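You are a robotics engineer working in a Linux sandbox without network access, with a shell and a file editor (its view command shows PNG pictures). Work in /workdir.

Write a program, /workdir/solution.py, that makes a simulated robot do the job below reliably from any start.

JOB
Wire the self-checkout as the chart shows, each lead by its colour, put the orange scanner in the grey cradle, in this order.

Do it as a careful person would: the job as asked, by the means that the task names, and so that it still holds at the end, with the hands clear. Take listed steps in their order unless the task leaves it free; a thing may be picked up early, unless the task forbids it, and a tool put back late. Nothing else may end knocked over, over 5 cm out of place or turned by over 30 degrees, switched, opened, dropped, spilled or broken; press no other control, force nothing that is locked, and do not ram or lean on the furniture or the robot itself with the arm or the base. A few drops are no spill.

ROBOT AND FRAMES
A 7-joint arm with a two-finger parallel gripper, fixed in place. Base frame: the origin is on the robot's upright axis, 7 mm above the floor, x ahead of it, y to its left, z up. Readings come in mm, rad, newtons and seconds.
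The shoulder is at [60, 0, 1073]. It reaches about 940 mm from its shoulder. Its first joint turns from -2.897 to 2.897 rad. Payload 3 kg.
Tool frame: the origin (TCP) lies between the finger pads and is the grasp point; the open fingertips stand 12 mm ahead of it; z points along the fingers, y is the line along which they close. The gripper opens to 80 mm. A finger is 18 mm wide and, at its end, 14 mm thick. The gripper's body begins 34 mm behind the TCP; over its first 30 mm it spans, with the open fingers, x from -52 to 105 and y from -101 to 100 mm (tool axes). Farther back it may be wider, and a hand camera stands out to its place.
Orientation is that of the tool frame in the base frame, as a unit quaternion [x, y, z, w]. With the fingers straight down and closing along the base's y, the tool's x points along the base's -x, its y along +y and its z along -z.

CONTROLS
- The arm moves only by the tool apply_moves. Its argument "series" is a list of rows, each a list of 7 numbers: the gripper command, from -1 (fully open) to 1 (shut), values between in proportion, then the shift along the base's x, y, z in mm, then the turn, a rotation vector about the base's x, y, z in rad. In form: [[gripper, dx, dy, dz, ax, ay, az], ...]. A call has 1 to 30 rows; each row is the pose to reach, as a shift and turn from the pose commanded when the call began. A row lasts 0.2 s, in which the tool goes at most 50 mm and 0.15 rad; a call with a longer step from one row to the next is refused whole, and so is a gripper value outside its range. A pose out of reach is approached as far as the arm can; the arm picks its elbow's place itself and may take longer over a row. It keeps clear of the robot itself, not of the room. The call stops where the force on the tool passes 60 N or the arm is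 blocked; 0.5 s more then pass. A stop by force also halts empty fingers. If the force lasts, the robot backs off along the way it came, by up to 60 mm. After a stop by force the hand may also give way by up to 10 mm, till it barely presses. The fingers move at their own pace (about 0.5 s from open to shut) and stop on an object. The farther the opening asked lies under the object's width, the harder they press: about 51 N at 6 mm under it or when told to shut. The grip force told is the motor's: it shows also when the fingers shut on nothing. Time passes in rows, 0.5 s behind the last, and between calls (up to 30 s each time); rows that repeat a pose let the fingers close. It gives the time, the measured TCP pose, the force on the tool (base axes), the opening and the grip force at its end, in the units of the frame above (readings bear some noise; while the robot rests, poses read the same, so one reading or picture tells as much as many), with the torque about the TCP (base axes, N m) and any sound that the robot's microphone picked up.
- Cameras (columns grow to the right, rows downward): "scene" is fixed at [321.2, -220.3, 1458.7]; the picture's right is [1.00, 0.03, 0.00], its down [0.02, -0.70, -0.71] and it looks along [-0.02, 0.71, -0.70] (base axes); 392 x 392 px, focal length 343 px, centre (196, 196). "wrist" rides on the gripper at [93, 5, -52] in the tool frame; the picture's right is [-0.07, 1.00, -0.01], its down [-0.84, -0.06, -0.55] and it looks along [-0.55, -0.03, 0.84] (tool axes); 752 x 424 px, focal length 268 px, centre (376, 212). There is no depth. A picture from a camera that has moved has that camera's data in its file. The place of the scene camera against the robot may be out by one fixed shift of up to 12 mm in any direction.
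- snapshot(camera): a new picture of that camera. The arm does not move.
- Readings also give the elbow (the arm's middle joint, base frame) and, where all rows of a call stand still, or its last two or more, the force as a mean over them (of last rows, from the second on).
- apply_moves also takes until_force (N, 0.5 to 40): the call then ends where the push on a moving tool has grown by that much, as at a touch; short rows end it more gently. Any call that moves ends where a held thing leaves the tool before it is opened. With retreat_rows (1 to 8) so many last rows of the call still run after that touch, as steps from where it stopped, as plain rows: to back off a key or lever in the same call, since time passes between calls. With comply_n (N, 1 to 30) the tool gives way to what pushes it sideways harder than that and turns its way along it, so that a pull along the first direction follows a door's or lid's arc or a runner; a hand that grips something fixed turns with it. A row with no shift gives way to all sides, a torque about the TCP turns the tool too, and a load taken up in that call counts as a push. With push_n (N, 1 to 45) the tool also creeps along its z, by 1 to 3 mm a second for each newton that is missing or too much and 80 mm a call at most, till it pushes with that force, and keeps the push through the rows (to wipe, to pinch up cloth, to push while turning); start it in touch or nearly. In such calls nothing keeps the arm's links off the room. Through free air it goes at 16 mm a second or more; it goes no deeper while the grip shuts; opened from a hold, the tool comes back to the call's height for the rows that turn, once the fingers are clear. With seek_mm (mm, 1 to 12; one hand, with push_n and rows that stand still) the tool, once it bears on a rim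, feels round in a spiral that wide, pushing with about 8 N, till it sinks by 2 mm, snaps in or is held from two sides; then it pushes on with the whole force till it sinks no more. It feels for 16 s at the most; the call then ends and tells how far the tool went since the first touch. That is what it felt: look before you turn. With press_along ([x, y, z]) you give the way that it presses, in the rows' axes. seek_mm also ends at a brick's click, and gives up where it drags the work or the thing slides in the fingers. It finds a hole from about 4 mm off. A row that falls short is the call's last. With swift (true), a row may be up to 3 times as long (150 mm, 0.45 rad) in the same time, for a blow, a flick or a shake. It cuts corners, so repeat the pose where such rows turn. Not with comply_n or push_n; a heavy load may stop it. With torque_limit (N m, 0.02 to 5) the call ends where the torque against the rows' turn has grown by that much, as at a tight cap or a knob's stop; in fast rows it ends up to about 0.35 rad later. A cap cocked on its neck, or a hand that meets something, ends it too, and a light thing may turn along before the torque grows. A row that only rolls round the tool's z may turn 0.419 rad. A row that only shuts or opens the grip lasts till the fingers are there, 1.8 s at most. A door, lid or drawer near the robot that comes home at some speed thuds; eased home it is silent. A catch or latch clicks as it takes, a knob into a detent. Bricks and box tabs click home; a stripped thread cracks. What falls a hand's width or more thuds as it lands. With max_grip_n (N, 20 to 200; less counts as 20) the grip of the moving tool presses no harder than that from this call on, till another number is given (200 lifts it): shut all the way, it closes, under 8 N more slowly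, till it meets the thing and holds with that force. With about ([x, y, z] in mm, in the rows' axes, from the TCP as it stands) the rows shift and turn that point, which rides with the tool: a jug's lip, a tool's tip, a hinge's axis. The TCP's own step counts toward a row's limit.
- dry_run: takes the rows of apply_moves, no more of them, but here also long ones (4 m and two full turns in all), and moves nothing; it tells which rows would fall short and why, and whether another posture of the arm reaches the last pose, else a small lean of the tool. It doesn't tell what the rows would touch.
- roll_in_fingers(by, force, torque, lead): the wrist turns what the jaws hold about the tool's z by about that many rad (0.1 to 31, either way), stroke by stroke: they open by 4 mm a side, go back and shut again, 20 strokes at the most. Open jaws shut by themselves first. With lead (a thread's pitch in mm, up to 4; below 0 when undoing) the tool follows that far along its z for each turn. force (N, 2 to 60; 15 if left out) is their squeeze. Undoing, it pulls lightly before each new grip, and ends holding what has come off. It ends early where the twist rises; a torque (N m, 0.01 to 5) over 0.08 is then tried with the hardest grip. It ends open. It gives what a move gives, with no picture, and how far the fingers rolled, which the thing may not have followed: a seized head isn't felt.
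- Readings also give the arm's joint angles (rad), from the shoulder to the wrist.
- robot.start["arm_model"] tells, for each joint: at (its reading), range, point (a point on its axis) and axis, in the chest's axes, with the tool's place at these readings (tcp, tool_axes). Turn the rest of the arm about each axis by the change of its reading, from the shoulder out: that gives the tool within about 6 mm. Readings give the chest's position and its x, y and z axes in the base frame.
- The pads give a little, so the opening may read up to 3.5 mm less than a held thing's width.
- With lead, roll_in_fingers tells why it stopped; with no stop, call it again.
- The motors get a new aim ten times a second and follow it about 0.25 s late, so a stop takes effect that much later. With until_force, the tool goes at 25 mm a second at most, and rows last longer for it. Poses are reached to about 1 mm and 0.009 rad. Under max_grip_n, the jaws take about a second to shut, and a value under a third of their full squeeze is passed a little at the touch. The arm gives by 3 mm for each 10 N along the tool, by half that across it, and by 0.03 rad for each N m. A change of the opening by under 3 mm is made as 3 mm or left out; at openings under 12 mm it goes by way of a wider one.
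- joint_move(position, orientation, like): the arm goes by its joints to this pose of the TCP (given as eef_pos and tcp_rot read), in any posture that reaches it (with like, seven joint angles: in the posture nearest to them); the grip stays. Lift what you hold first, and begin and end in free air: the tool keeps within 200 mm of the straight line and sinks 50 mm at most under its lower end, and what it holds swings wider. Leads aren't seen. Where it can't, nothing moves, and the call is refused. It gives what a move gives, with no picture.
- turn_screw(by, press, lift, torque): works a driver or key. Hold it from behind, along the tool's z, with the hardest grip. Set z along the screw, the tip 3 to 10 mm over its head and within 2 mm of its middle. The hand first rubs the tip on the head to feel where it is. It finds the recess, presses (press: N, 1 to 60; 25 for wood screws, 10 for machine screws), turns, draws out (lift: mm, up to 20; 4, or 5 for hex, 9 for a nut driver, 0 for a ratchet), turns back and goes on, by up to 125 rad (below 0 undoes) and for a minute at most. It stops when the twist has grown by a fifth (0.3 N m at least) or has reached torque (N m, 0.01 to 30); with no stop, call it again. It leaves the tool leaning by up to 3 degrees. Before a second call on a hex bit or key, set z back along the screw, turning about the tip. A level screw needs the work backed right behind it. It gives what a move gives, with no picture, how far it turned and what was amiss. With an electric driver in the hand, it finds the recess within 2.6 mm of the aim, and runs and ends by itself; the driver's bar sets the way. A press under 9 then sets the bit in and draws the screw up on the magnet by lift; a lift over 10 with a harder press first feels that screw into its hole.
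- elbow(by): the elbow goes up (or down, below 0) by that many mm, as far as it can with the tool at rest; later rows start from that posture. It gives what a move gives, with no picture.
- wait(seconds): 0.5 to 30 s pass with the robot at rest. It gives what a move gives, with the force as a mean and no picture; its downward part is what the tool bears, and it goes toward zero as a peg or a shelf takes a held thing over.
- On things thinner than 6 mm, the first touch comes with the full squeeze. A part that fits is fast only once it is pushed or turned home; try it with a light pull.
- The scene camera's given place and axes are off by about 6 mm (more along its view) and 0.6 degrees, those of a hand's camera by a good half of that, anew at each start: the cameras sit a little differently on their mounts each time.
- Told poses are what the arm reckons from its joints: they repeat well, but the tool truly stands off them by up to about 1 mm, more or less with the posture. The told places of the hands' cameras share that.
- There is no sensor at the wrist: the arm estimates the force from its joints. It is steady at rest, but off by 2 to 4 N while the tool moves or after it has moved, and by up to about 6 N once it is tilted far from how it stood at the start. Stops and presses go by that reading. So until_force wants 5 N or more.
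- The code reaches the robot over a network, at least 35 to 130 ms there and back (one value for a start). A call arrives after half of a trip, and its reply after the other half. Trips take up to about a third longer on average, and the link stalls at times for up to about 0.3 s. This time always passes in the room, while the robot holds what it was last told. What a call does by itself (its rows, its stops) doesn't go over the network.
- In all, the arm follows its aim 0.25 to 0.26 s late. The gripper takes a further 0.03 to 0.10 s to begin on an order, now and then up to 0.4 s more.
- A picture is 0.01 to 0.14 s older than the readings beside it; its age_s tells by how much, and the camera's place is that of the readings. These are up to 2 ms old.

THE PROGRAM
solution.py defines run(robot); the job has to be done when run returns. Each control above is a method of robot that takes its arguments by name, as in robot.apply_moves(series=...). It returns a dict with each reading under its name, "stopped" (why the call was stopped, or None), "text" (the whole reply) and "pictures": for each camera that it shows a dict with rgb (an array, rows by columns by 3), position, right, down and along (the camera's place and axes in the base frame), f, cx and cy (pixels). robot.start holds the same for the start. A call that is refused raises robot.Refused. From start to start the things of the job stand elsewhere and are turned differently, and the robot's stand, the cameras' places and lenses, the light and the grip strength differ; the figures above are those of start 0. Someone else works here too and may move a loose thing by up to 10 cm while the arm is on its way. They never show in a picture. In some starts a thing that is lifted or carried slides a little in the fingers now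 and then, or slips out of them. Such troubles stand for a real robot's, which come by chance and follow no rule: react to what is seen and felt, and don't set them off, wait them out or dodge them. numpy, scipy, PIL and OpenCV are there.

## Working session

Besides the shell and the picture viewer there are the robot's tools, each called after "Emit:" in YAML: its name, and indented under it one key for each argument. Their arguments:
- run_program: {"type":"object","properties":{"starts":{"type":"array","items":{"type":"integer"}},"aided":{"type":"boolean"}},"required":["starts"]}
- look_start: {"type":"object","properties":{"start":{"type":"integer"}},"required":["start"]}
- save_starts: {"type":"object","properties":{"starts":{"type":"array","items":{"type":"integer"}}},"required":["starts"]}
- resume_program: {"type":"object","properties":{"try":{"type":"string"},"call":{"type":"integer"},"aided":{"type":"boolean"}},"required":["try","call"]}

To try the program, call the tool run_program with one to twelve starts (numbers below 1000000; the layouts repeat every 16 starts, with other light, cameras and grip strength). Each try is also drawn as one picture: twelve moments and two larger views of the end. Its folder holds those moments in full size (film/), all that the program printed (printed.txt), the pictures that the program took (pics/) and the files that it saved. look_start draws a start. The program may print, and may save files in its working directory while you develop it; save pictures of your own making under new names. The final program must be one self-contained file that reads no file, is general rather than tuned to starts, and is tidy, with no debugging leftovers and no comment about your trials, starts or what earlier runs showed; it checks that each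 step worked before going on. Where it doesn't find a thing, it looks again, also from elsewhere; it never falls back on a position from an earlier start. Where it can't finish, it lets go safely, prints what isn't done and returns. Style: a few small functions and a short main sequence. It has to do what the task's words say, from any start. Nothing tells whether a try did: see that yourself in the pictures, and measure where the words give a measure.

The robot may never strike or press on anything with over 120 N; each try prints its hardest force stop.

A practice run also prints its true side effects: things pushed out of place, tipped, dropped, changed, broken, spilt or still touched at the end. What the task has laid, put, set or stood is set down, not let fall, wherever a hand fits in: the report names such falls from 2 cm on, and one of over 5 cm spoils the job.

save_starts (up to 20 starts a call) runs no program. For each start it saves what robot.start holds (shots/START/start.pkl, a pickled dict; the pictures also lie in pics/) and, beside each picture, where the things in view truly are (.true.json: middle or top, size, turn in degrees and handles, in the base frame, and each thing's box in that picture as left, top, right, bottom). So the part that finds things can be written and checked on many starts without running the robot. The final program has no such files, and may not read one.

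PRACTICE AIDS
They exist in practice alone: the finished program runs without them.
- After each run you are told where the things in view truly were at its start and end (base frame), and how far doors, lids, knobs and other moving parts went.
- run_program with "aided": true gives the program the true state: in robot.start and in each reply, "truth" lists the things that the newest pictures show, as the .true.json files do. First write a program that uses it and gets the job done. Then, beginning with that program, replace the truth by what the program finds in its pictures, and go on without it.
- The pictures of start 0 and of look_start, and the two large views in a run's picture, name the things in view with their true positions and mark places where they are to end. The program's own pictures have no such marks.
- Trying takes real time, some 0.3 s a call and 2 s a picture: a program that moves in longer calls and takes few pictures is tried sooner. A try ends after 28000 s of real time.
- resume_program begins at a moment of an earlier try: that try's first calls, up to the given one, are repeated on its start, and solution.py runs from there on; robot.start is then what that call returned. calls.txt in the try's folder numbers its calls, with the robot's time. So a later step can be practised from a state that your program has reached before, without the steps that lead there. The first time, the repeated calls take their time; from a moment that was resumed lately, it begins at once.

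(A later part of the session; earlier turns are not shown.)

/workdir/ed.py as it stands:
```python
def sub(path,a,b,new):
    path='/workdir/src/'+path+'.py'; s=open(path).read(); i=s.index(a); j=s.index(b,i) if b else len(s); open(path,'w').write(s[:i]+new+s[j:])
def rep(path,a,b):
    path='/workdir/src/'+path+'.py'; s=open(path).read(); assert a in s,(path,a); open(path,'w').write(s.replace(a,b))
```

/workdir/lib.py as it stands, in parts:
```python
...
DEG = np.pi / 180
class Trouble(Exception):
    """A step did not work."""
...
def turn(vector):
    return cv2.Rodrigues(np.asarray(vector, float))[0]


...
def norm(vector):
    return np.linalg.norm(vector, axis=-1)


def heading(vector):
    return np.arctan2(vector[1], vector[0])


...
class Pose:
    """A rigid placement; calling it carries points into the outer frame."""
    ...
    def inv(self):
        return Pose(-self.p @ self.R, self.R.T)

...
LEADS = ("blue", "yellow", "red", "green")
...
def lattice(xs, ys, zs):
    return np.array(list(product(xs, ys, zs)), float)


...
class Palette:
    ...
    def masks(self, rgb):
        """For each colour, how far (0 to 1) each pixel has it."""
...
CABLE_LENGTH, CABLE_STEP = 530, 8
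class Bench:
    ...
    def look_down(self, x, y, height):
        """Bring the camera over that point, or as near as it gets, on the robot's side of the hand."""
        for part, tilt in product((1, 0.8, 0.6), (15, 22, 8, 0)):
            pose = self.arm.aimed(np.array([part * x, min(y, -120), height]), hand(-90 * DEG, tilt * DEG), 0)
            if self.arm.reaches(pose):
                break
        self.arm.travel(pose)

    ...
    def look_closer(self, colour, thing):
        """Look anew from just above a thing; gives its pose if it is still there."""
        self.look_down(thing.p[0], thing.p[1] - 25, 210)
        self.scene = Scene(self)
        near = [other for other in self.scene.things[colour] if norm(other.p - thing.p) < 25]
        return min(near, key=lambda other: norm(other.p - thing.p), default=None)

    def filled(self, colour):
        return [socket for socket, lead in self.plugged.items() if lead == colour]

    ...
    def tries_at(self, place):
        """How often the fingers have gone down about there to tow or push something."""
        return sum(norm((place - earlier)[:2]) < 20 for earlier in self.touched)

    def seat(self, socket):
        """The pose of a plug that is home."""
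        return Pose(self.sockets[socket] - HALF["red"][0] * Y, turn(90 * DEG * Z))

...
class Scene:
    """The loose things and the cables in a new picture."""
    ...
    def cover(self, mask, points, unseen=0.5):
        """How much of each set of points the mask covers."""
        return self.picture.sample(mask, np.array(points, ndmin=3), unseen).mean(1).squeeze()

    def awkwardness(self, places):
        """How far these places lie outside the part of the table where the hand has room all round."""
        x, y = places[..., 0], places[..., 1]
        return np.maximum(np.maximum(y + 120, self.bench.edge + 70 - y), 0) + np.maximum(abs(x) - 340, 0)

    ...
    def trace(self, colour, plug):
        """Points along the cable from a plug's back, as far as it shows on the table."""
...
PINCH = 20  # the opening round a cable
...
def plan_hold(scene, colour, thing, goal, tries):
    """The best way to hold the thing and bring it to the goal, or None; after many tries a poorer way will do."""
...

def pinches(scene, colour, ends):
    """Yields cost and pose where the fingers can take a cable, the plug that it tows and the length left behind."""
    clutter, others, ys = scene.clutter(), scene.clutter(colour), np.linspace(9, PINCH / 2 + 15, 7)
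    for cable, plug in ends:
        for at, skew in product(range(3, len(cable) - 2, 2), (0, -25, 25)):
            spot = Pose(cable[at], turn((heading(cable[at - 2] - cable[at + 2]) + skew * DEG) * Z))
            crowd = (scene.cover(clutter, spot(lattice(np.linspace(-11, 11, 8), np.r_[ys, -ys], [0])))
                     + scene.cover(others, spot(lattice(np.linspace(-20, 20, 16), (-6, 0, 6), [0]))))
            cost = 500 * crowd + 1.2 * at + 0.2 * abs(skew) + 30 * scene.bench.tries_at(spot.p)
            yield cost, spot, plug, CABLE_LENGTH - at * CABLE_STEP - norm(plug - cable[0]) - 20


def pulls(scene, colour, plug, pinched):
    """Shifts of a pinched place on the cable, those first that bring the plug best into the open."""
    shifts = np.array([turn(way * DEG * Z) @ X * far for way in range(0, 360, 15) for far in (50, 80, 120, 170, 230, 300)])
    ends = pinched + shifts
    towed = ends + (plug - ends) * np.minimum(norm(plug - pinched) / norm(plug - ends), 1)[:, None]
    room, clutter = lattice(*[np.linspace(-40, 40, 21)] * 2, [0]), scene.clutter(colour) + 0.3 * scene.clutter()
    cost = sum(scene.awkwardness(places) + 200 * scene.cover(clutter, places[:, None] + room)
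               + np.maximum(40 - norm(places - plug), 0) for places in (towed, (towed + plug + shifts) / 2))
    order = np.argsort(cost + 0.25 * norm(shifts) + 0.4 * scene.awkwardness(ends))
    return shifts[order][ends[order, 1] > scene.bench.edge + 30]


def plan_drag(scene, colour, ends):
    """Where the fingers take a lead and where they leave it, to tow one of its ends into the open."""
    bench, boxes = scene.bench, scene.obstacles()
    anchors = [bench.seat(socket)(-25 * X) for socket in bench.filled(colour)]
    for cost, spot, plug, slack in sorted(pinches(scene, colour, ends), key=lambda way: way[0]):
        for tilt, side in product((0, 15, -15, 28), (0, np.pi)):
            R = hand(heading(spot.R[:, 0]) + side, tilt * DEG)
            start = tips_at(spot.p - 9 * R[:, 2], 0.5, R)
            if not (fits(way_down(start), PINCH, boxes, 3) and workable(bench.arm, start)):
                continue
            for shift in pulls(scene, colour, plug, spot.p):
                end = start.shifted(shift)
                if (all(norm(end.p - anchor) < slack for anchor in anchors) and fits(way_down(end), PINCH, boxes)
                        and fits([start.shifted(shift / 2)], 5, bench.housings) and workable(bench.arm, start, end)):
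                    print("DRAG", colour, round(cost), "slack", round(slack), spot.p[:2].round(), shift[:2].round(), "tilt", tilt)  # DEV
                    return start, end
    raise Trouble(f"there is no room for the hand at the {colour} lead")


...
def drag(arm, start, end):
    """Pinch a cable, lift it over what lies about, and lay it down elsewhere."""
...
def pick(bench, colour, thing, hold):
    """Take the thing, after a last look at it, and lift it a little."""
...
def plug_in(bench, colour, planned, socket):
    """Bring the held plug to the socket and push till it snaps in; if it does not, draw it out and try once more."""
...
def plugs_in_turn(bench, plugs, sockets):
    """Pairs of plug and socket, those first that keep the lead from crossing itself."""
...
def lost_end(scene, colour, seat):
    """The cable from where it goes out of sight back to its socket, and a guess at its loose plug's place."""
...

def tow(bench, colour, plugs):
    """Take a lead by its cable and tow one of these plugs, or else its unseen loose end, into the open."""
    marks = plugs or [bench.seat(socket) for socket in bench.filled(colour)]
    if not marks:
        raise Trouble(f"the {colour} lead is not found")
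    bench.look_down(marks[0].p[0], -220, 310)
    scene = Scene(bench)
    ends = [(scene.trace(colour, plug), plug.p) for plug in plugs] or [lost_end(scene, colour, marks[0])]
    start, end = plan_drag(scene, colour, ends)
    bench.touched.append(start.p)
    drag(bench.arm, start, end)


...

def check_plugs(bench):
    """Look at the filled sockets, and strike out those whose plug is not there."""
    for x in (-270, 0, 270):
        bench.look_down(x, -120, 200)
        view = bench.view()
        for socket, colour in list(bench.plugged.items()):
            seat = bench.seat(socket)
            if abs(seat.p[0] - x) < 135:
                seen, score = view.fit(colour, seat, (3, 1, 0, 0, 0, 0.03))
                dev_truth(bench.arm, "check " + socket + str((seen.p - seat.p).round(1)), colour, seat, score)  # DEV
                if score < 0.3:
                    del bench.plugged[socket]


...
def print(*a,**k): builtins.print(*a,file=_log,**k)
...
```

View /workdir/v/a.png

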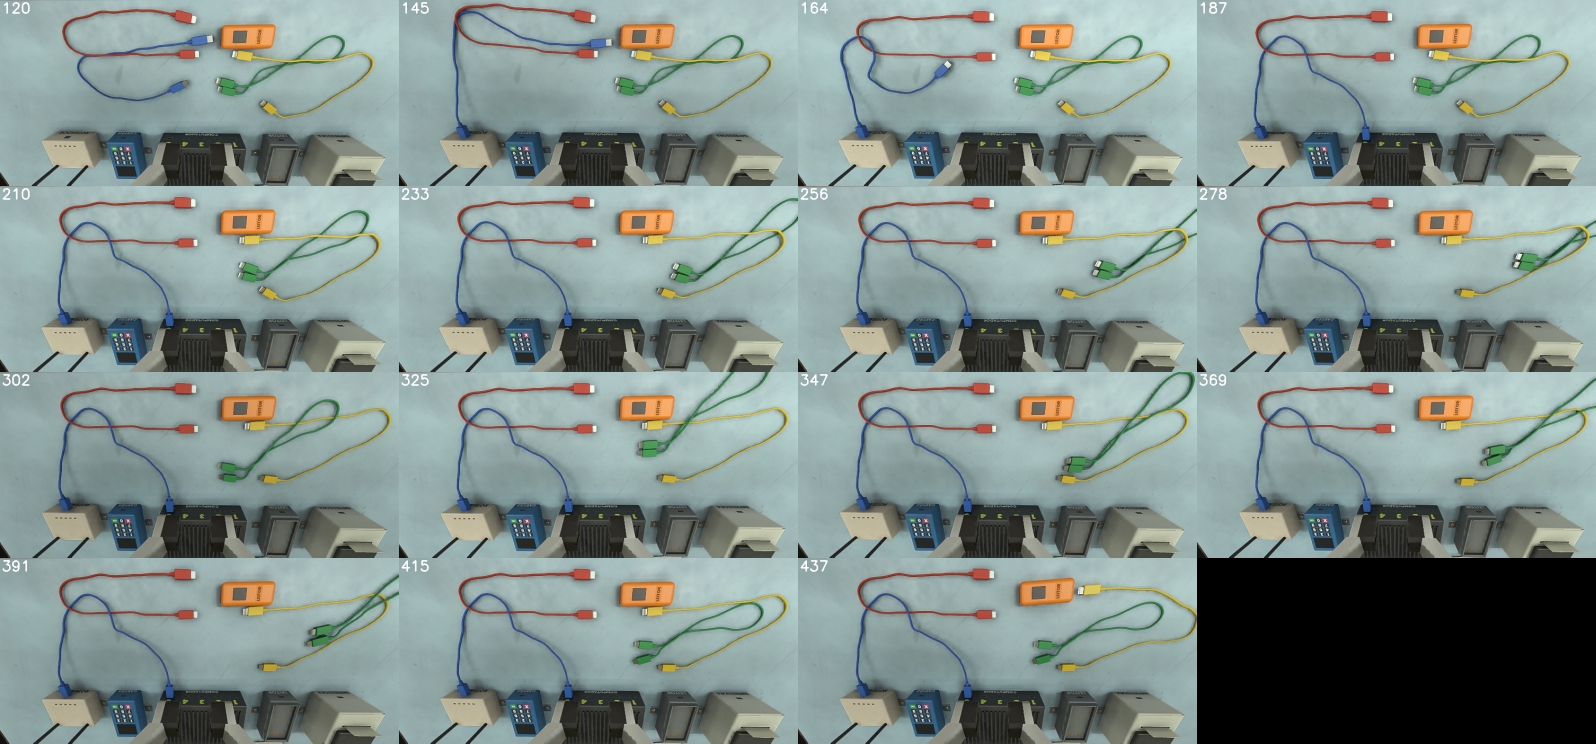

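```bash
cd /workdir && cat > e2.py <<'E'
from ed import *
sub('f_plan','def pinches','def plan_drag','''def pinches(scene, colour, ends):
    """Yields cost and pose where the fingers can take a cable, the plug that it tows and the length left behind."""
    clutter, others, ys = scene.clutter(), scene.clutter(colour), np.linspace(9, PINCH / 2 + 15, 7)
    for cable, plug in ends:
        for at, skew in product(range(2, len(cable) - 2), (0, -25, 25)):
            spot = Pose(cable[at], turn((heading(cable[at - 2] - cable[at + 2]) + skew * DEG) * Z))
            crowd = (scene.cover(clutter, spot(lattice(np.linspace(-11, 11, 8), np.r_[ys, -ys], [0])))
                     + scene.cover(others, spot(lattice(np.linspace(-20, 20, 16), (-6, 0, 6), [0]))))
            strands = sum(norm(strand[:25] - spot.p).min() < 12 for strand, _ in ends if strand is not cable)
            cost = 500 * crowd + 40 * strands + 1.2 * at + 0.2 * abs(skew) + 30 * scene.bench.tries_at(spot.p)
            yield cost, spot, plug, CABLE_LENGTH - at * CABLE_STEP - norm(plug - cable[0]) - 20


def pulls(scene, colour, plug, pinched):
    """Shifts of a pinched place on the cable, those first that bring the plug best into the open."""
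    shifts = np.array([turn(way * DEG * Z) @ X * far for way in range(0, 360, 15) for far in (50, 80, 120, 170, 230, 300)])
    ends = pinched + shifts
    towed = ends + (plug - ends) * np.minimum(norm(plug - pinched) / norm(plug - ends), 1)[:, None]
    room, clutter = lattice(*[np.linspace(-40, 40, 21)] * 2, [0]), scene.clutter(colour) + 0.3 * scene.clutter()
    cost = sum(scene.awkwardness(places) + 200 * scene.cover(clutter, places[:, None] + room)
               + np.maximum(40 - norm(places - plug), 0) for places in (towed, (towed + plug + shifts) / 2))
    for twin in scene.things[colour]:
        if 10 < norm(twin.p - plug) < 60:  # it follows a pull along the lead, but not one across it
            cost += np.maximum(110 - abs(twin.inv()(plug + shifts)[:, 1]), 0)
    order = np.argsort(cost + 0.25 * norm(shifts) + 0.4 * scene.awkwardness(ends))
    return shifts[order][ends[order, 1] > scene.bench.edge + 30]


''')
sub('g_act','def tow(','def check_plugs','''def endangered(scene, colour):
    """Colour and plug of each loose lead that this one's cable could push over the table's edge."""
    around = lattice(*[np.linspace(-40, 40, 41)] * 2, [0])
    return [(other, [plug]) for other in LEADS if other != colour and not scene.bench.filled(other)
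            for plug in scene.things[other]
            if plug.p[1] < scene.bench.edge + 60 and scene.cover(scene.masks[colour], plug(around), 0) > 0.01]


def tow(bench, colour, plugs):
    """Take a lead by its cable and tow one of these plugs, or else its unseen loose end, into the open."""
    marks = plugs or [bench.seat(socket) for socket in bench.filled(colour)]
    if not marks:
        raise Trouble(f"the {colour} lead is not found")
    bench.look_down(marks[0].p[0], -220, 310)
    scene = Scene(bench)
    colour, plugs = [*endangered(scene, colour), (colour, plugs)][0]
    ends = [(scene.trace(colour, plug), plug.p) for plug in plugs] or [lost_end(scene, colour, marks[0])]
    start, end = plan_drag(scene, colour, ends)
    bench.touched.append(start.p)
    drag(bench.arm, start, end)


def wire_step(bench, colour, tries):
    """Plug in one end of a lead or, where neither can be taken as it lies, tow one into the open."""
    empty, close_ups = bench.empty(colour), {}
    plugs = bench.scene.things[colour][:len(empty)]
    about_to_fall = [plug for plug in plugs if plug.p[1] < bench.edge + 50 and tries < 3]
    for seen, socket in plugs_in_turn(bench, plugs, empty):
        if seen not in (about_to_fall or plugs):
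            continue
        if seen not in close_ups:
            close_ups[seen] = bench.look_closer(colour, seen), bench.scene
            print("NEXT", colour, seen.p, round(heading(seen.R[:, 0]) / DEG), socket, "t", bench.arm.reading["t"])  # DEV
        plug, scene = close_ups[seen]
        if plug and (hold := plan_hold(scene, colour, plug, bench.seat(socket), tries)):
            pick(bench, colour, plug, hold)
            return plug_in(bench, colour, hold.tool, socket)
    tow(bench, colour, [plug for plug, _ in close_ups.values() if plug])


''')
E
python3 e2.py && ./mk && echo "dict(run='023_start57',steps=['green']*4,**{'in':'68'})" > resume.txt; ./seg 23_57 153 157 100
```

```text
#153 p=[80.1 -18.5 37.9] F=[0.7 -1.8 -0.3] w=21.4/0.0 1
#154 p=[80.2 -19.6 99.8] F=[1.1 0.9 -0.8] w=21.4/0.1 4
#155 joint p=[4.5 -150.0 259.7] F=[0.7 0.1 -0.5] w=21.4/0.1 0
scene y(-90,-200,-8/91) y(-165,-78,-36/90) r(38,-272,179/96) r(35,-196,-180/95) g(-58,-139,-12/72) g
NEXT green [ -61.87 -120.47    6.  ] -13 port 4 t 256.8
#157 joint p=[-57.2 -75.4 139.3] F=[1.3 -0.2 0.7] w=21.4/0.1 0
```

Emit:
resume_program:
  try: "023_start57"
  call: 156
  aided: true

```text
start 57: the program ran to its end; ended at 413 s after 99 calls; force stops 0; side effects: none; picture: runs/026_start57/film.png
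truly, at the start (base frame, mm): red lead middle [376.0, 205.0, 745.0]; red plug middle [246.0, 282.0, 748.0], turned 34.0 degrees; red plug middle [290.0, 337.0, 748.0], turned 47.0 degrees; yellow lead middle [111.0, 583.0, 746.0]; yellow plug middle [203.0, 423.0, 748.0], turned -142.0 degrees; yellow plug middle [232.0, 564.0, 748.0], turned -170.0 degrees; green lead middle [145.0, 508.0, 745.0]; green plug middle [271.0, 450.0, 748.0], turned -144.0 degrees; green plug middle [279.0, 483.0, 748.0], turned -131.0 degrees; blue lead middle [392.0, 271.0, 745.0]; blue plug middle [251.0, 336.0, 749.0], turned 55.0 degrees; blue plug middle [283.0, 381.0, 749.0], turned 55.0 degrees; orange scanner middle [325.0, 522.0, 755.0], turned -130.0 degrees; grey cradle top [305.0, 691.0, 788.0], turned -43.0 degrees
truly, at the end (base frame, mm): red lead middle [379.0, 205.0, 745.0]; red plug middle [247.0, 279.0, 748.0], turned 38.0 degrees; red plug middle [296.0, 339.0, 748.0], turned 47.0 degrees; yellow lead middle [62.0, 599.0, 745.0]; yellow plug middle [119.0, 449.0, 748.0], turned -129.0 degrees; yellow plug middle [231.0, 562.0, 748.0], turned -144.0 degrees; green lead middle [406.0, 294.0, 756.0]; green plug middle [538.0, 356.0, 772.0], turned -46.0 degrees; green plug middle [423.0, 467.0, 772.0], turned -44.0 degrees; blue lead middle [471.0, 243.0, 754.0]; blue plug middle [454.0, 441.0, 772.0], turned -43.0 degrees; blue plug middle [647.0, 259.0, 772.0], turned -43.0 degrees; orange scanner middle [206.0, 394.0, 755.0], turned -135.0 degrees; grey cradle top [305.0, 691.0, 788.0], turned -43.0 degrees
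RESULT 4 False
```

```bash
cd /workdir && ./sm runs/026_*; echo "dict(run='023_start62',steps=['blue']*4,**{'in':'6'})" > resume.txt
```

```text
026_start57 #4 green [-62 -120] -13 port 4 | #6 green [-58 -139] -12 terminal | DRAG green 38 slack 233 [-293 -223] [-50 0] tilt 0 | #21 green [-111 -131] -26 port 4 | #23 green [-105 -155] -3 terminal | DRAG green 2 slack 474 [-141 -153] [-85 -85] tilt 15 | #38 green [-172 -272] -41 terminal | H 0 -3 1 30 0 A10 | PUSH [0 -1 1] 0 | ROCK [0 -22 -1] 1 | #75 green [-170 -162] 62 port 4 | H 0 -3 1 30 0 A10 | ok | RESULT 4 False 413
```

Emit:
resume_program:
  try: "023_start62"
  call: 60
  aided: true

```text
start 62: the program ran to its end; ended at 236 s after 88 calls; force stops 0; side effects: none; picture: runs/027_start62/film.png
truly, at the start (base frame, mm): red lead middle [527.0, -43.0, 749.0]; red plug middle [453.0, 53.0, 752.0], turned -19.0 degrees; red plug middle [486.0, 122.0, 752.0], turned 21.0 degrees; yellow lead middle [262.0, 533.0, 749.0]; yellow plug middle [331.0, 446.0, 752.0], turned -108.0 degrees; yellow plug middle [405.0, 427.0, 752.0], turned -133.0 degrees; green lead middle [177.0, 389.0, 749.0]; green plug middle [249.0, 227.0, 752.0], turned -148.0 degrees; green plug middle [243.0, 303.0, 752.0], turned 178.0 degrees; blue lead middle [709.0, 86.0, 749.0]; blue plug middle [604.0, 170.0, 753.0], turned 29.0 degrees; blue plug middle [606.0, 214.0, 753.0], turned 34.0 degrees; orange scanner middle [408.0, 263.0, 759.0], turned -17.0 degrees; grey cradle top [407.0, 548.0, 792.0], turned -46.0 degrees
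truly, at the end (base frame, mm): red lead middle [547.0, -40.0, 750.0]; red plug middle [608.0, 58.0, 754.0], turned -49.0 degrees; red plug middle [484.0, 118.0, 752.0], turned 22.0 degrees; yellow lead middle [262.0, 533.0, 749.0]; yellow plug middle [331.0, 446.0, 752.0], turned -108.0 degrees; yellow plug middle [405.0, 427.0, 752.0], turned -133.0 degrees; green lead middle [177.0, 389.0, 749.0]; green plug middle [249.0, 227.0, 752.0], turned -148.0 degrees; green plug middle [243.0, 303.0, 752.0], turned 178.0 degrees; blue lead middle [537.0, 104.0, 761.0]; blue plug middle [546.0, 292.0, 776.0], turned -45.0 degrees; blue plug middle [731.0, 102.0, 777.0], turned -45.0 degrees; orange scanner middle [408.0, 263.0, 759.0], turned -17.0 degrees; grey cradle top [407.0, 548.0, 792.0], turned -46.0 degrees
RESULT 2 False
```

```bash
cd /workdir && ./sm runs/027_*; rm resume.txt
```

```text
027_start62 #4 blue [168 -17] 123 router | DRAG red 5 slack 457 [207 -291] [147 85] tilt 0 | #20 blue [168 -17] 122 router | DRAG blue 2 slack 475 [188 -45] [60 -104] tilt -15 | #35 blue [269 -106] 74 router | DRAG blue 5 slack 459 [252 -155] [-80 0] tilt 0 | #50 blue [194 -104] 72 router | H 0 -3 1 29 0 B10 | SLID [0 0 1] 5 | PUSH [0 -5 1] 0 | ROCK [0 -17 0] 1 | RESULT 2 False 236
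```

Emit:
run_program:
  starts: [64,65,66,67,68,86,72,78,95,89]
  aided: true

```text
start 64: the program ran to its end; ended at 602 s after 400 calls; force stops 0; side effects: none; picture: runs/028_start64/film.png
truly, at the start (base frame, mm): red lead middle [428.0, 96.0, 733.0]; red plug middle [332.0, 230.0, 739.0], turned 33.0 degrees; red plug middle [414.0, 240.0, 739.0], turned 15.0 degrees; yellow lead middle [87.0, 652.0, 736.0]; yellow plug middle [201.0, 591.0, 739.0], turned -141.0 degrees; yellow plug middle [243.0, 604.0, 739.0], turned -112.0 degrees; green lead middle [200.0, 607.0, 737.0]; green plug middle [288.0, 484.0, 739.0], turned -132.0 degrees; green plug middle [325.0, 525.0, 739.0], turned -132.0 degrees; blue lead middle [590.0, 294.0, 736.0]; blue plug middle [449.0, 342.0, 740.0], turned 76.0 degrees; blue plug middle [469.0, 390.0, 740.0], turned 80.0 degrees; orange scanner middle [365.0, 386.0, 746.0], turned -47.0 degrees; grey cradle top [360.0, 698.0, 779.0], turned -47.0 degrees
truly, at the end (base frame, mm): red lead middle [265.0, 551.0, 754.0]; red plug middle [383.0, 555.0, 763.0], turned -47.0 degrees; red plug middle [202.0, 747.0, 763.0], turned -46.0 degrees; yellow lead middle [261.0, 474.0, 744.0]; yellow plug middle [410.0, 526.0, 763.0], turned -48.0 degrees; yellow plug middle [301.0, 641.0, 763.0], turned -45.0 degrees; green lead middle [390.0, 383.0, 748.0]; green plug middle [573.0, 351.0, 763.0], turned -51.0 degrees; green plug middle [465.0, 467.0, 764.0], turned -47.0 degrees; blue lead middle [476.0, 259.0, 744.0]; blue plug middle [494.0, 439.0, 763.0], turned -46.0 degrees; blue plug middle [675.0, 246.0, 763.0], turned -48.0 degrees; orange scanner middle [363.0, 699.0, 792.0], turned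 -47.0 degrees; grey cradle top [360.0, 698.0, 779.0], turned -47.0 degrees
RESULT 8 True

start 65: the program ran to its end; ended at 1223 s after 853 calls; force stops 3, the hardest at 81 N; side effects: none; picture: runs/028_start65/film.png
truly, at the start (base frame, mm): red lead middle [572.0, 84.0, 743.0]; red plug middle [457.0, 189.0, 745.0], turned 30.0 degrees; red plug middle [505.0, 216.0, 745.0], turned 31.0 degrees; yellow lead middle [228.0, 486.0, 744.0]; yellow plug middle [369.0, 411.0, 745.0], turned -90.0 degrees; yellow plug middle [378.0, 492.0, 745.0], turned -103.0 degrees; green lead middle [166.0, 465.0, 745.0]; green plug middle [209.0, 306.0, 745.0], turned -164.0 degrees; green plug middle [217.0, 355.0, 747.0], turned 171.0 degrees; blue lead middle [502.0, 152.0, 742.0]; blue plug middle [358.0, 210.0, 746.0], turned 58.0 degrees; blue plug middle [387.0, 256.0, 746.0], turned 58.0 degrees; orange scanner middle [542.0, 300.0, 752.0], turned 29.0 degrees; grey cradle top [415.0, 578.0, 785.0], turned -44.0 degrees
truly, at the end (base frame, mm): red lead middle [384.0, 385.0, 759.0]; red plug middle [343.0, 432.0, 750.0], turned -121.0 degrees; red plug middle [426.0, 442.0, 745.0], turned -57.0 degrees; yellow lead middle [317.0, 407.0, 757.0]; yellow plug middle [473.0, 409.0, 768.0], turned 133.0 degrees; yellow plug middle [358.0, 520.0, 768.0], turned 133.0 degrees; green lead middle [497.0, 267.0, 766.0]; green plug middle [532.0, 353.0, 768.0], turned -44.0 degrees; green plug middle [647.0, 243.0, 769.0], turned 135.0 degrees; blue lead middle [553.0, 240.0, 762.0]; blue plug middle [561.0, 327.0, 769.0], turned -46.0 degrees; blue plug middle [752.0, 144.0, 769.0], turned -46.0 degrees; orange scanner middle [410.0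, 578.0, 798.0], turned 136.0 degrees; grey cradle top [415.0, 578.0, 785.0], turned -44.0 degrees
RESULT 7 True

start 66: the program ran to its end; ended at 407 s after 290 calls; force stops 0; side effects: none; picture: runs/028_start66/film.png
truly, at the start (base frame, mm): red lead middle [589.0, 130.0, 743.0]; red plug middle [466.0, 155.0, 747.0], turned 73.0 degrees; red plug middle [449.0, 230.0, 747.0], turned 51.0 degrees; yellow lead middle [243.0, 551.0, 743.0]; yellow plug middle [337.0, 425.0, 747.0], turned -140.0 degrees; yellow plug middle [338.0, 450.0, 747.0], turned -124.0 degrees; green lead middle [242.0, 372.0, 744.0]; green plug middle [349.0, 248.0, 747.0], turned -159.0 degrees; green plug middle [312.0, 269.0, 747.0], turned -136.0 degrees; blue lead middle [611.0, 161.0, 745.0]; blue plug middle [511.0, 210.0, 748.0], turned 10.0 degrees; blue plug middle [508.0, 306.0, 748.0], turned 45.0 degrees; orange scanner middle [428.0, 347.0, 754.0], turned -10.0 degrees; grey cradle top [393.0, 634.0, 787.0], turned -40.0 degrees
truly, at the end (base frame, mm): red lead middle [241.0, 477.0, 753.0]; red plug middle [229.0, 662.0, 770.0], turned -37.0 degrees; red plug middle [432.0, 494.0, 771.0], turned -41.0 degrees; yellow lead middle [305.0, 413.0, 752.0]; yellow plug middle [464.0, 469.0, 771.0], turned -40.0 degrees; yellow plug middle [341.0, 571.0, 771.0], turned -39.0 degrees; green lead middle [501.0, 266.0, 754.0]; green plug middle [526.0, 418.0, 771.0], turned -39.0 degrees; green plug middle [648.0, 315.0, 771.0], turned -41.0 degrees; blue lead middle [571.0, 205.0, 751.0]; blue plug middle [557.0, 393.0, 771.0], turned -39.0 degrees; blue plug middle [761.0, 224.0, 771.0], turned -40.0 degrees; orange scanner middle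 [394.0, 635.0, 800.0], turned 140.0 degrees; grey cradle top [393.0, 634.0, 787.0], turned -40.0 degrees
RESULT 8 True

start 67: the program ran to its end; ended at 763 s after 500 calls; force stops 0; side effects: none; picture: runs/028_start67/film.png
truly, at the start (base frame, mm): red lead middle [570.0, 144.0, 746.0]; red plug middle [453.0, 214.0, 748.0], turned 54.0 degrees; red plug middle [471.0, 278.0, 748.0], turned 32.0 degrees; yellow lead middle [394.0, 634.0, 744.0]; yellow plug middle [372.0, 488.0, 748.0], turned 155.0 degrees; yellow plug middle [464.0, 496.0, 748.0], turned -173.0 degrees; green lead middle [226.0, 480.0, 744.0]; green plug middle [322.0, 367.0, 748.0], turned -115.0 degrees; green plug middle [357.0, 404.0, 748.0], turned -119.0 degrees; blue lead middle [665.0, 155.0, 746.0]; blue plug middle [582.0, 270.0, 749.0], turned -23.0 degrees; blue plug middle [640.0, 306.0, 749.0], turned 45.0 degrees; orange scanner middle [511.0, 362.0, 755.0], turned 128.0 degrees; grey cradle top [533.0, 649.0, 788.0], turned -51.0 degrees
truly, at the end (base frame, mm): red lead middle [457.0, 506.0, 763.0]; red plug middle [379.0, 710.0, 771.0], turned -47.0 degrees; red plug middle [545.0, 505.0, 772.0], turned 129.0 degrees; yellow lead middle [415.0, 436.0, 749.0]; yellow plug middle [568.0, 473.0, 770.0], turned -53.0 degrees; yellow plug middle [470.0, 599.0, 771.0], turned -51.0 degrees; green lead middle [575.0, 312.0, 762.0]; green plug middle [719.0, 286.0, 772.0], turned -53.0 degrees; green plug middle [619.0, 410.0, 771.0], turned -50.0 degrees; blue lead middle [638.0, 297.0, 777.0]; blue plug middle [646.0, 381.0, 771.0], turned -52.0 degrees; blue plug middle [811.0, 174.0, 772.0], turned -53.0 degrees; orange scanner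 middle [535.0, 648.0, 801.0], turned 128.0 degrees; grey cradle top [533.0, 649.0, 788.0], turned -51.0 degrees
RESULT 8 True

start 68: the program ran to its end; ended at 885 s after 596 calls; force stops 0; side effects: none; picture: runs/028_start68/film.png
truly, at the start (base frame, mm): red lead middle [539.0, 69.0, 742.0]; red plug middle [409.0, 157.0, 746.0], turned 61.0 degrees; red plug middle [483.0, 214.0, 746.0], turned 36.0 degrees; yellow lead middle [236.0, 594.0, 742.0]; yellow plug middle [330.0, 466.0, 746.0], turned -128.0 degrees; yellow plug middle [341.0, 503.0, 746.0], turned -158.0 degrees; green lead middle [90.0, 557.0, 742.0]; green plug middle [166.0, 417.0, 746.0], turned -146.0 degrees; green plug middle [224.0, 489.0, 746.0], turned -111.0 degrees; blue lead middle [724.0, 205.0, 763.0]; blue plug middle [559.0, 221.0, 747.0], turned 75.0 degrees; blue plug middle [617.0, 253.0, 747.0], turned 118.0 degrees; orange scanner middle [358.0, 396.0, 753.0], turned 111.0 degrees; grey cradle top [419.0, 657.0, 786.0], turned -50.0 degrees
truly, at the end (base frame, mm): red lead middle [342.0, 517.0, 767.0]; red plug middle [261.0, 711.0, 771.0], turned -44.0 degrees; red plug middle [433.0, 513.0, 770.0], turned -49.0 degrees; yellow lead middle [291.0, 456.0, 750.0]; yellow plug middle [459.0, 482.0, 770.0], turned -51.0 degrees; yellow plug middle [356.0, 605.0, 769.0], turned -50.0 degrees; green lead middle [441.0, 340.0, 752.0]; green plug middle [612.0, 299.0, 770.0], turned -52.0 degrees; green plug middle [510.0, 421.0, 769.0], turned -50.0 degrees; blue lead middle [521.0, 302.0, 764.0]; blue plug middle [537.0, 392.0, 769.0], turned -50.0 degrees; blue plug middle [707.0, 189.0, 770.0], turned 128.0 degrees; orange scanner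 middle [418.0, 657.0, 799.0], turned 130.0 degrees; grey cradle top [419.0, 657.0, 786.0], turned -50.0 degrees; wiring chart middle [730.0, 585.0, 881.0], turned -53.0 degrees
RESULT 7 True

start 86: the program ran to its end; ended at 919 s after 580 calls; force stops 0; side effects: none; picture: runs/028_start86/film.png
truly, at the start (base frame, mm): red lead middle [456.0, -209.0, 750.0]; red plug middle [443.0, -57.0, 752.0], turned -5.0 degrees; red plug middle [498.0, -62.0, 752.0], turned -6.0 degrees; yellow lead middle [465.0, 294.0, 749.0]; yellow plug middle [505.0, 134.0, 752.0], turned -134.0 degrees; yellow plug middle [556.0, 190.0, 752.0], turned -169.0 degrees; green lead middle [415.0, 137.0, 750.0]; green plug middle [405.0, -30.0, 752.0], turned 164.0 degrees; green plug middle [401.0, 13.0, 752.0], turned 170.0 degrees; blue lead middle [475.0, -290.0, 751.0]; blue plug middle [545.0, -176.0, 755.0], turned -17.0 degrees; blue plug middle [571.0, -162.0, 753.0], turned -26.0 degrees; orange scanner middle [585.0, -30.0, 759.0], turned -163.0 degrees; grey cradle top [691.0, 207.0, 792.0], turned -91.0 degrees
truly, at the end (base frame, mm): red lead middle [513.0, 159.0, 763.0]; red plug middle [611.0, 351.0, 776.0], turned -87.0 degrees; red plug middle [608.0, 87.0, 776.0], turned -90.0 degrees; yellow lead middle [472.0, 162.0, 757.0]; yellow plug middle [608.0, 48.0, 776.0], turned -91.0 degrees; yellow plug middle [609.0, 209.0, 776.0], turned -94.0 degrees; green lead middle [472.0, -114.0, 758.0]; green plug middle [606.0, -34.0, 775.0], turned -87.0 degrees; green plug middle [605.0, -192.0, 776.0], turned -92.0 degrees; blue lead middle [533.0, -131.0, 761.0]; blue plug middle [608.0, -72.0, 775.0], turned -91.0 degrees;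 blue plug middle [605.0, -337.0, 776.0], turned -92.0 degrees; orange scanner middle [695.0, 206.0, 805.0], turned 88.0 degrees; grey cradle top [691.0, 207.0, 792.0], turned -91.0 degrees
RESULT 8 True

start 72: the program ran to its end; ended at 551 s after 367 calls; force stops 0; side effects: none; picture: runs/028_start72/film.png
truly, at the start (base frame, mm): red lead middle [571.0, 251.0, 744.0]; red plug middle [435.0, 309.0, 747.0], turned 74.0 degrees; red plug middle [457.0, 352.0, 747.0], turned 63.0 degrees; yellow lead middle [150.0, 714.0, 744.0]; yellow plug middle [308.0, 642.0, 747.0], turned -78.0 degrees; yellow plug middle [269.0, 729.0, 747.0], turned -141.0 degrees; green lead middle [98.0, 707.0, 745.0]; green plug middle [154.0, 585.0, 747.0], turned -110.0 degrees; green plug middle [209.0, 592.0, 748.0], turned -166.0 degrees; blue lead middle [625.0, 368.0, 744.0]; blue plug middle [460.0, 401.0, 748.0], turned 90.0 degrees; blue plug middle [541.0, 476.0, 748.0], turned 91.0 degrees; orange scanner middle [419.0, 519.0, 754.0], turned 125.0 degrees; grey cradle top [404.0, 787.0, 787.0], turned -46.0 degrees
truly, at the end (base frame, mm): red lead middle [333.0, 637.0, 763.0]; red plug middle [429.0, 642.0, 771.0], turned -44.0 degrees; red plug middle [245.0, 834.0, 771.0], turned -45.0 degrees; yellow lead middle [293.0, 581.0, 750.0]; yellow plug middle [457.0, 615.0, 771.0], turned -46.0 degrees; yellow plug middle [346.0, 730.0, 771.0], turned -46.0 degrees; green lead middle [448.0, 419.0, 752.0]; green plug middle [623.0, 442.0, 771.0], turned -47.0 degrees; green plug middle [512.0, 557.0, 771.0], turned -47.0 degrees; blue lead middle [521.0, 427.0, 757.0]; blue plug middle [541.0, 530.0, 771.0], turned -46.0 degrees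; blue plug middle [724.0, 339.0, 772.0], turned -49.0 degrees; orange scanner middle [406.0, 786.0, 800.0], turned 133.0 degrees; grey cradle top [404.0, 787.0, 787.0], turned -46.0 degrees
RESULT 8 True

start 78: the program ran to its end; ended at 655 s after 434 calls; force stops 2, the hardest at 78 N; side effects: none; picture: runs/028_start78/film.png
truly, at the start (base frame, mm): red lead middle [526.0, -43.0, 749.0]; red plug middle [453.0, 53.0, 752.0], turned -19.0 degrees; red plug middle [485.0, 122.0, 752.0], turned 16.0 degrees; yellow lead middle [261.0, 536.0, 749.0]; yellow plug middle [327.0, 454.0, 752.0], turned -109.0 degrees; yellow plug middle [407.0, 426.0, 752.0], turned -137.0 degrees; green lead middle [177.0, 393.0, 749.0]; green plug middle [250.0, 224.0, 752.0], turned -144.0 degrees; green plug middle [220.0, 327.0, 752.0], turned 154.0 degrees; blue lead middle [709.0, 85.0, 749.0]; blue plug middle [608.0, 169.0, 753.0], turned 24.0 degrees; blue plug middle [606.0, 214.0, 753.0], turned 35.0 degrees; orange scanner middle [408.0, 263.0, 759.0], turned -17.0 degrees; grey cradle top [407.0, 548.0, 792.0], turned -46.0 degrees
truly, at the end (base frame, mm): red lead middle [246.0, 403.0, 760.0]; red plug middle [248.0, 594.0, 776.0], turned -45.0 degrees; red plug middle [432.0, 405.0, 777.0], turned -46.0 degrees; yellow lead middle [294.0, 348.0, 757.0]; yellow plug middle [460.0, 377.0, 776.0], turned -47.0 degrees; yellow plug middle [349.0, 491.0, 776.0], turned -46.0 degrees; green lead middle [459.0, 263.0, 764.0]; green plug middle [516.0, 319.0, 777.0], turned 134.0 degrees; green plug middle [627.0, 205.0, 776.0], turned -49.0 degrees; blue lead middle [518.0, 172.0, 760.0]; blue plug middle [545.0, 292.0, 776.0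], turned -48.0 degrees; blue plug middle [730.0, 102.0, 777.0], turned -48.0 degrees; orange scanner middle [409.0, 547.0, 805.0], turned 134.0 degrees; grey cradle top [407.0, 548.0, 792.0], turned -46.0 degrees
RESULT 8 True

start 95: the program ran to its end; ended at 1147 s after 734 calls; force stops 0; side effects: none; picture: runs/028_start95/film.png
truly, at the start (base frame, mm): red lead middle [441.0, 289.0, 752.0]; red plug middle [284.0, 354.0, 756.0], turned 53.0 degrees; red plug middle [349.0, 381.0, 756.0], turned 75.0 degrees; yellow lead middle [206.0, 643.0, 752.0]; yellow plug middle [243.0, 465.0, 756.0], turned -171.0 degrees; yellow plug middle [308.0, 579.0, 756.0], turned -175.0 degrees; green lead middle [68.0, 601.0, 752.0]; green plug middle [89.0, 494.0, 756.0], turned -81.0 degrees; green plug middle [182.0, 480.0, 756.0], turned -157.0 degrees; blue lead middle [619.0, 289.0, 752.0]; blue plug middle [462.0, 386.0, 757.0], turned 60.0 degrees; blue plug middle [566.0, 376.0, 757.0], turned 86.0 degrees; orange scanner middle [408.0, 536.0, 763.0], turned 45.0 degrees; grey cradle top [326.0, 726.0, 796.0], turned -41.0 degrees
truly, at the end (base frame, mm): red lead middle [442.0, 350.0, 767.0]; red plug middle [616.0, 156.0, 759.0], turned -73.0 degrees; red plug middle [365.0, 585.0, 779.0], turned -37.0 degrees; yellow lead middle [249.0, 509.0, 761.0]; yellow plug middle [274.0, 663.0, 779.0], turned -37.0 degrees; yellow plug middle [394.0, 560.0, 779.0], turned -41.0 degrees; green lead middle [409.0, 365.0, 763.0]; green plug middle [574.0, 403.0, 779.0], turned -45.0 degrees; green plug middle [454.0, 507.0, 779.0], turned -42.0 degrees; blue lead middle [492.0, 296.0, 760.0]; blue plug middle [486.0, 482.0, 779.0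], turned -40.0 degrees; blue plug middle [686.0, 309.0, 779.0], turned -41.0 degrees; orange scanner middle [328.0, 725.0, 809.0], turned -41.0 degrees; grey cradle top [326.0, 726.0, 796.0], turned -41.0 degrees
RESULT 7 True

start 89: the program ran to its end; ended at 775 s after 494 calls; force stops 4, the hardest at 85 N; side effects: sc red lead is still touched; sc blue lead is still touched; picture: runs/028_start89/film.png
truly, at the start (base frame, mm): red lead middle [376.0, 205.0, 745.0]; red plug middle [246.0, 282.0, 748.0], turned 35.0 degrees; red plug middle [290.0, 336.0, 748.0], turned 47.0 degrees; yellow lead middle [111.0, 583.0, 746.0]; yellow plug middle [203.0, 423.0, 748.0], turned -142.0 degrees; yellow plug middle [232.0, 564.0, 748.0], turned -171.0 degrees; green lead middle [146.0, 508.0, 745.0]; green plug middle [272.0, 449.0, 748.0], turned -144.0 degrees; green plug middle [279.0, 482.0, 748.0], turned -131.0 degrees; blue lead middle [392.0, 270.0, 745.0]; blue plug middle [251.0, 336.0, 749.0], turned 55.0 degrees; blue plug middle [283.0, 381.0, 749.0], turned 55.0 degrees; orange scanner middle [325.0, 522.0, 755.0], turned -130.0 degrees; grey cradle top [305.0, 691.0, 788.0], turned -43.0 degrees
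truly, at the end (base frame, mm): red lead middle [284.0, 502.0, 810.0]; red plug middle [350.0, 423.0, 813.0], turned -73.0 degrees; red plug middle [158.0, 678.0, 749.0], turned -17.0 degrees; yellow lead middle [210.0, 468.0, 762.0]; yellow plug middle [365.0, 522.0, 772.0], turned -44.0 degrees; yellow plug middle [249.0, 631.0, 772.0], turned -43.0 degrees; green lead middle [432.0, 352.0, 787.0]; green plug middle [539.0, 356.0, 772.0], turned -46.0 degrees; green plug middle [423.0, 467.0, 772.0], turned -46.0 degrees; blue lead middle [453.0, 370.0, 836.0]; blue plug middle [452.0, 440.0, 773.0], turned -47.0 degrees; blue plug middle [645.0, 259.0, 773.0], turned -47.0 degrees; orange scanner middle [178.0, 396.0, 755.0], turned -133.0 degrees; grey cradle top [305.0, 691.0, 788.0], turned -43.0 degrees; wiring chart middle [578.0, 756.0, 877.0], turned -39.0 degrees
```

```bash
cd /workdir && ./sm runs/028_start65 runs/028_start89
```

```text
028_start65 SHOVE 31 [-47 -22 0] [-58 -82 0] yaw 90 tilt 15 | H 0 -10 12 60 0 A10 | SETDOWN [0 0 1] | #70 blue [4 -187] -169 router | H 0 -3 1 29 0 B10 | ok | #102 blue [16 -241] -168 port 5 | H 0 -3 1 29 0 B10 | ok | #129 green [-162 -276] -29 terminal | H 0 -3 1 30 0 A10 | ok | #156 green [-182 -246] -72 terminal | H 0 -3 1 30 0 B10 | WIDTH 115 | SETDOWN [0 0 -1] | !#169 fingers did not shut squarely on green thing | #177 green [-448 -192] -162 terminal | H 22 -3 5 30 0 B10 | SLID [0 0 2] -6 | ok | #209 yellow [61 -204] -126 port 2 | #211 yellow [91 -209] -92 reader | DRAG yellow 102 slack 369 [56 -78] [-80 0] tilt 0 | !#217 fingers came down on something | #222 yellow [65 -206] -126 port 2 | #224 yellow [96 -210] -90 reader | DRAG yellow 37 slack 241 [-71 -22] [-120 0] tilt 28 | #239 yellow [73 -107] -44 reader | #241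 yellow [51 -129] -83 port 2 | DRAG yellow 37 slack 241 [-168 -20] [-147 -85] tilt 28 | #257 yellow [-31 -108] -17 reader | #259 yellow [-76 -109] -159 port 2 | H 25 1 5 30 0 B0 | PUSH [0 -5 0] 0 | ROCK [0 -1 2] 0 | SLID [14 0 4] 0 | PUSH [0 19 6] 0 | ROCK [0 -6 2] 0 | !#316 yellow plug did not snap into port 2 | #321 yellow [-46 -41] -100 port 2 | #323 yellow [-21 -103] -56 reader | H 0 -3 1 30 0 A10 | ok | #350 yellow [-47 -55] -34 reader | DRAG yellow 5 slack 457 [-86 -62] [-85 -85] tilt 28 | #365 yellow [-150 -89] -10 reader | DRAG yellow 5 slack 457 [-178 -111] [-69 -40] tilt 0 | #380 yellow [-241 -97] 13 reader | H 6 1 1 30 0 A28 | ok | #406 red [126 -123] -178 port 1 | #408 red [94 -143] 167 printer | DRAG red 2 slack 474 [155 -122] [-31 -116] tilt 0 | !#416 lead is caught | <STOP 73N #419> | !#419 arm was stopped on its way | <STOP 81N #421> | !#421 arm was stopped on its way | #426 red [68 -158] -170 port 1 | H 10 1 1 24 0 B10 | !#429 red thing is no longer where it was seen | #434 red [68 -157] -169 port 1 | H 10 -3 1 30 12 B10 | !#437 red thing is no longer where it was seen | #442 red [69 -157] -169 port 1 | #444 red [89 -218] -134 printer | H 17 -3 5 30 0 B18 | !#447 red thing is no longer where it was seen | #452 red [68 -157] -170 port 1 | H 10 1 1 24 0 B10 | !#455 red thing is no longer where it was seen | #460 red [68 -157] -169 port 1 | #462 red [88 -218] -136 printer | H 16 -3 5 30 0 B18 | !#465 red thing is no longer where it was seen | #470 red [68 -155] -171 port 1 | #472 red [88 -216] -137 printer | H 17 -3 5 30 0 B18 | !#475 red thing is no longer where it was seen | #480 red [68 -156] -170 port 1 | #482 red [88 -217] -137 printer | DRAG red 48 slack 441 [135 -148] [147 -85] tilt 0 | #498 red [219 -199] 150 port 1 | H 15 -8 1 30 -12 B10 | WIDTH 208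 | !#506 fingers did not shut squarely on red thing | #511 red [218 -193] 151 port 1 | #513 red [173 -194] 164 printer | H 19 -3 5 30 0 B18 | PUSH [-1 -3 -2] 0 | ROCK [0 -26 -2] 0 | !#553 red thing sits badly in fingers | #558 red [-349 -16] -63 port 1 | #560 red [128 -245] -46 printer | H 11 1 1 30 0 A28 | SLID [0 0 0] 2 | PUSH [0 -3 2] 0 | ROCK [-8 -31 25] 0 | !#602 red thing sits badly in fingers | #607 red [-254 -80] 85 printer | H 10 -3 1 30 0 [-32] A28 | WIDTH 189 | !#614 fingers did not shut squarely on red thing | #619 red [-254 -79] 85 printer | H 10 -3 1 30 0 [-32] A28 | WIDTH 186 | !#626 fingers did not shut squarely on red thing | #631 red [-254 -79] 83 printer | #634 red [-177 -95] 163 port 1 | H 24 -3 5 30 0 B18 | SLID [-2 0 2] 7 | ok | #663 red [18 -77] -155 printer | FETCH 67 [18 -34 3] | DRAG red 22 slack 356 [-89 -75] [-260 -150] tilt 0 | !#669 fingers came down on something | #674 red [18 -31] 76 printer | !#676 there is no room for hand at red lead | #681 red [17 -31] 81 printer | !#683 there is no room for hand at red lead | #688 red [17 -31] 77 printer | !#690 there is no room for hand at red lead | #695 red [18 -31] 80 printer | !#697 there is no room for hand at red lead | #702 red [18 -31] 82 printer | !#704 there is no room for hand at red lead | #709 red [17 -30] 75 printer | DRAG red 22 slack 347 [-106 -92] [0 -170] tilt 0 | !#715 fingers came down on something | #720 red [16 -33] 77 printer | DRAG red 25 slack 323 [-108 -118] [-222 -60] tilt 0 | !#726 fingers came down on something | #731 red [15 -33] 76 printer | DRAG red 44 slack 195 [-16 -185] [-170 0] tilt 0 | !#739 fingers did not shut on cable alone | #744 red [15 -32] 72 printer | DRAG red 47 slack 379 [-88 -74] [-260 -150] tilt 15 | !#750 fingers came down on something | #755 red [14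 -35] 75 printer | DRAG red 50 slack 355 [-108 -93] [-260 -150] tilt 0 | !#761 fingers came down on something | #766 red [12 -36] 75 printer | DRAG red 53 slack 339 [-109 -115] [-222 -60] tilt 0 | !#775 lead is caught | #781 red [-79 -61] 87 printer | DRAG red 28 slack 443 [-44 -100] [85 -85] tilt 15 | !#787 fingers came down on something | #792 red [-71 -62] 82 printer | H 43 -3 5 30 0 [-32] B18 | <thud> | <STOP 72N #803> | !#803 carrying was stopped in row 16: force on tool passed its l | #809 red [46 -51] -88 printer | FETCH 67 [-11 -14 3] | DRAG red 131 slack 28 [-121 -84] [43 25] tilt 0 | <pop> | !#815 fingers came down on something | #826 red [-103 -38] -90 printer | !#828 there is no room for hand at red lead | H 0 -10 12 60 0 A10 | SETDOWN [0 0 0] | CRADLE [-2. -3.9] 0.73 | RESULT 7 True 1223 | Not done: red lead is not plugged in
028_start89 SHOVE 49 [52 0 0] [85 -53 0] yaw -87 tilt 0 | SHOVE 33 [47 -22 0] [64 -76 0] yaw 90 tilt 15 | H 0 -10 12 60 0 A10 | SETDOWN [0 0 0] | #80 blue [-2 -175] -172 router | #82 blue [7 -229] -171 port 5 | DRAG red 2 slack 473 [73 -279] [40 69] tilt 0 | #97 blue [-2 -175] -172 router | #99 blue [5 -230] -176 port 5 | DRAG blue 11 slack 417 [89 -162] [57 57] tilt 0 | #114 blue [52 -119] -168 router | H 0 -3 1 29 0 B10 | ok | #141 blue [8 -229] -170 port 5 | DRAG blue 25 slack 321 [190 -245] [120 120] tilt 0 | #157 blue [150 -177] -158 port 5 | H 38 -3 5 23 0 B0 | ok | #183 green [-62 -120] -12 port 4 | #185 green [-58 -139] -11 terminal | DRAG green 29 slack 297 [-237 -224] [-60 104] tilt 0 | #200 green [-79 -116] -40 port 4 | #202 green [-107 -129] -46 terminal | DRAG green 28 slack 305 [-293 -125] [-85 -85] tilt 0 | #217 green [-165 -130] -23 port 4 | #219 green [-193 -142] -10 terminal | DRAG green 17 slack 409 [-284 -166] [-60 -104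] tilt 0 | #235 green [-249 -199] -6 port 4 | #237 green [-254 -235] 5 terminal | DRAG yellow 12 slack 410 [-318 -198] [-85 85] tilt 0 | #253 green [-248 -198] -6 port 4 | #255 green [-259 -217] -2 terminal | DRAG green 28 slack 306 [-418 -265] [120 120] tilt 0 | #271 green [-123 -186] -54 port 4 | H 0 -3 1 30 0 A10 | ok | #296 green [-168 -270] -64 terminal | DRAG green 2 slack 474 [-185 -239] [-69 40] tilt 0 | #311 green [-271 -227] -132 terminal | H 0 -3 1 30 0 B10 | SLID [0 0 2] 3 | ok | #339 yellow [-183 -75] -24 reader | #341 yellow [-218 -166] -31 port 2 | H 0 -3 1 30 0 A10 | ok | #367 yellow [-171 -64] 48 reader | H 3 -8 1 30 0 A28 | ok | #394 red [21 -93] 179 port 1 | #396 red [97 -173] -124 printer | DRAG red 2 slack 473 [118 -143] [-120 0] tilt 0 | #411 red [9 -85] 170 port 1 | #413 red [-26 -171] -142 printer | H 3 -8 1 30 0 B18 | ok | #442 red [-3 -67] 134 port 1 | DRAG red 220 slack 475 [21 -96] [-21 -77] tilt 0 | !#448 fingers came down on something | #453 red [2 -68] 132 port 1 | DRAG red 171 slack 475 [25 -94] [-31 -116] tilt 0 | !#459 fingers came down on something | #464 red [1 -66] 134 port 1 | DRAG red 219 slack 475 [25 -94] [-31 -116] tilt 0 | !#470 fingers came down on something | #475 red [3 -67] 131 port 1 | DRAG red 252 slack 475 [26 -95] [-31 -116] tilt 0 | !#483 lead is caught | <STOP 85N #486> | !#486 arm was stopped on its way | <STOP 74N #488> | !#488 arm was stopped on its way | <pop> | <STOP 85N #490> | !#490 arm was stopped on its way | <STOP 72N #492> | Not done: arm was stopped on its way
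```

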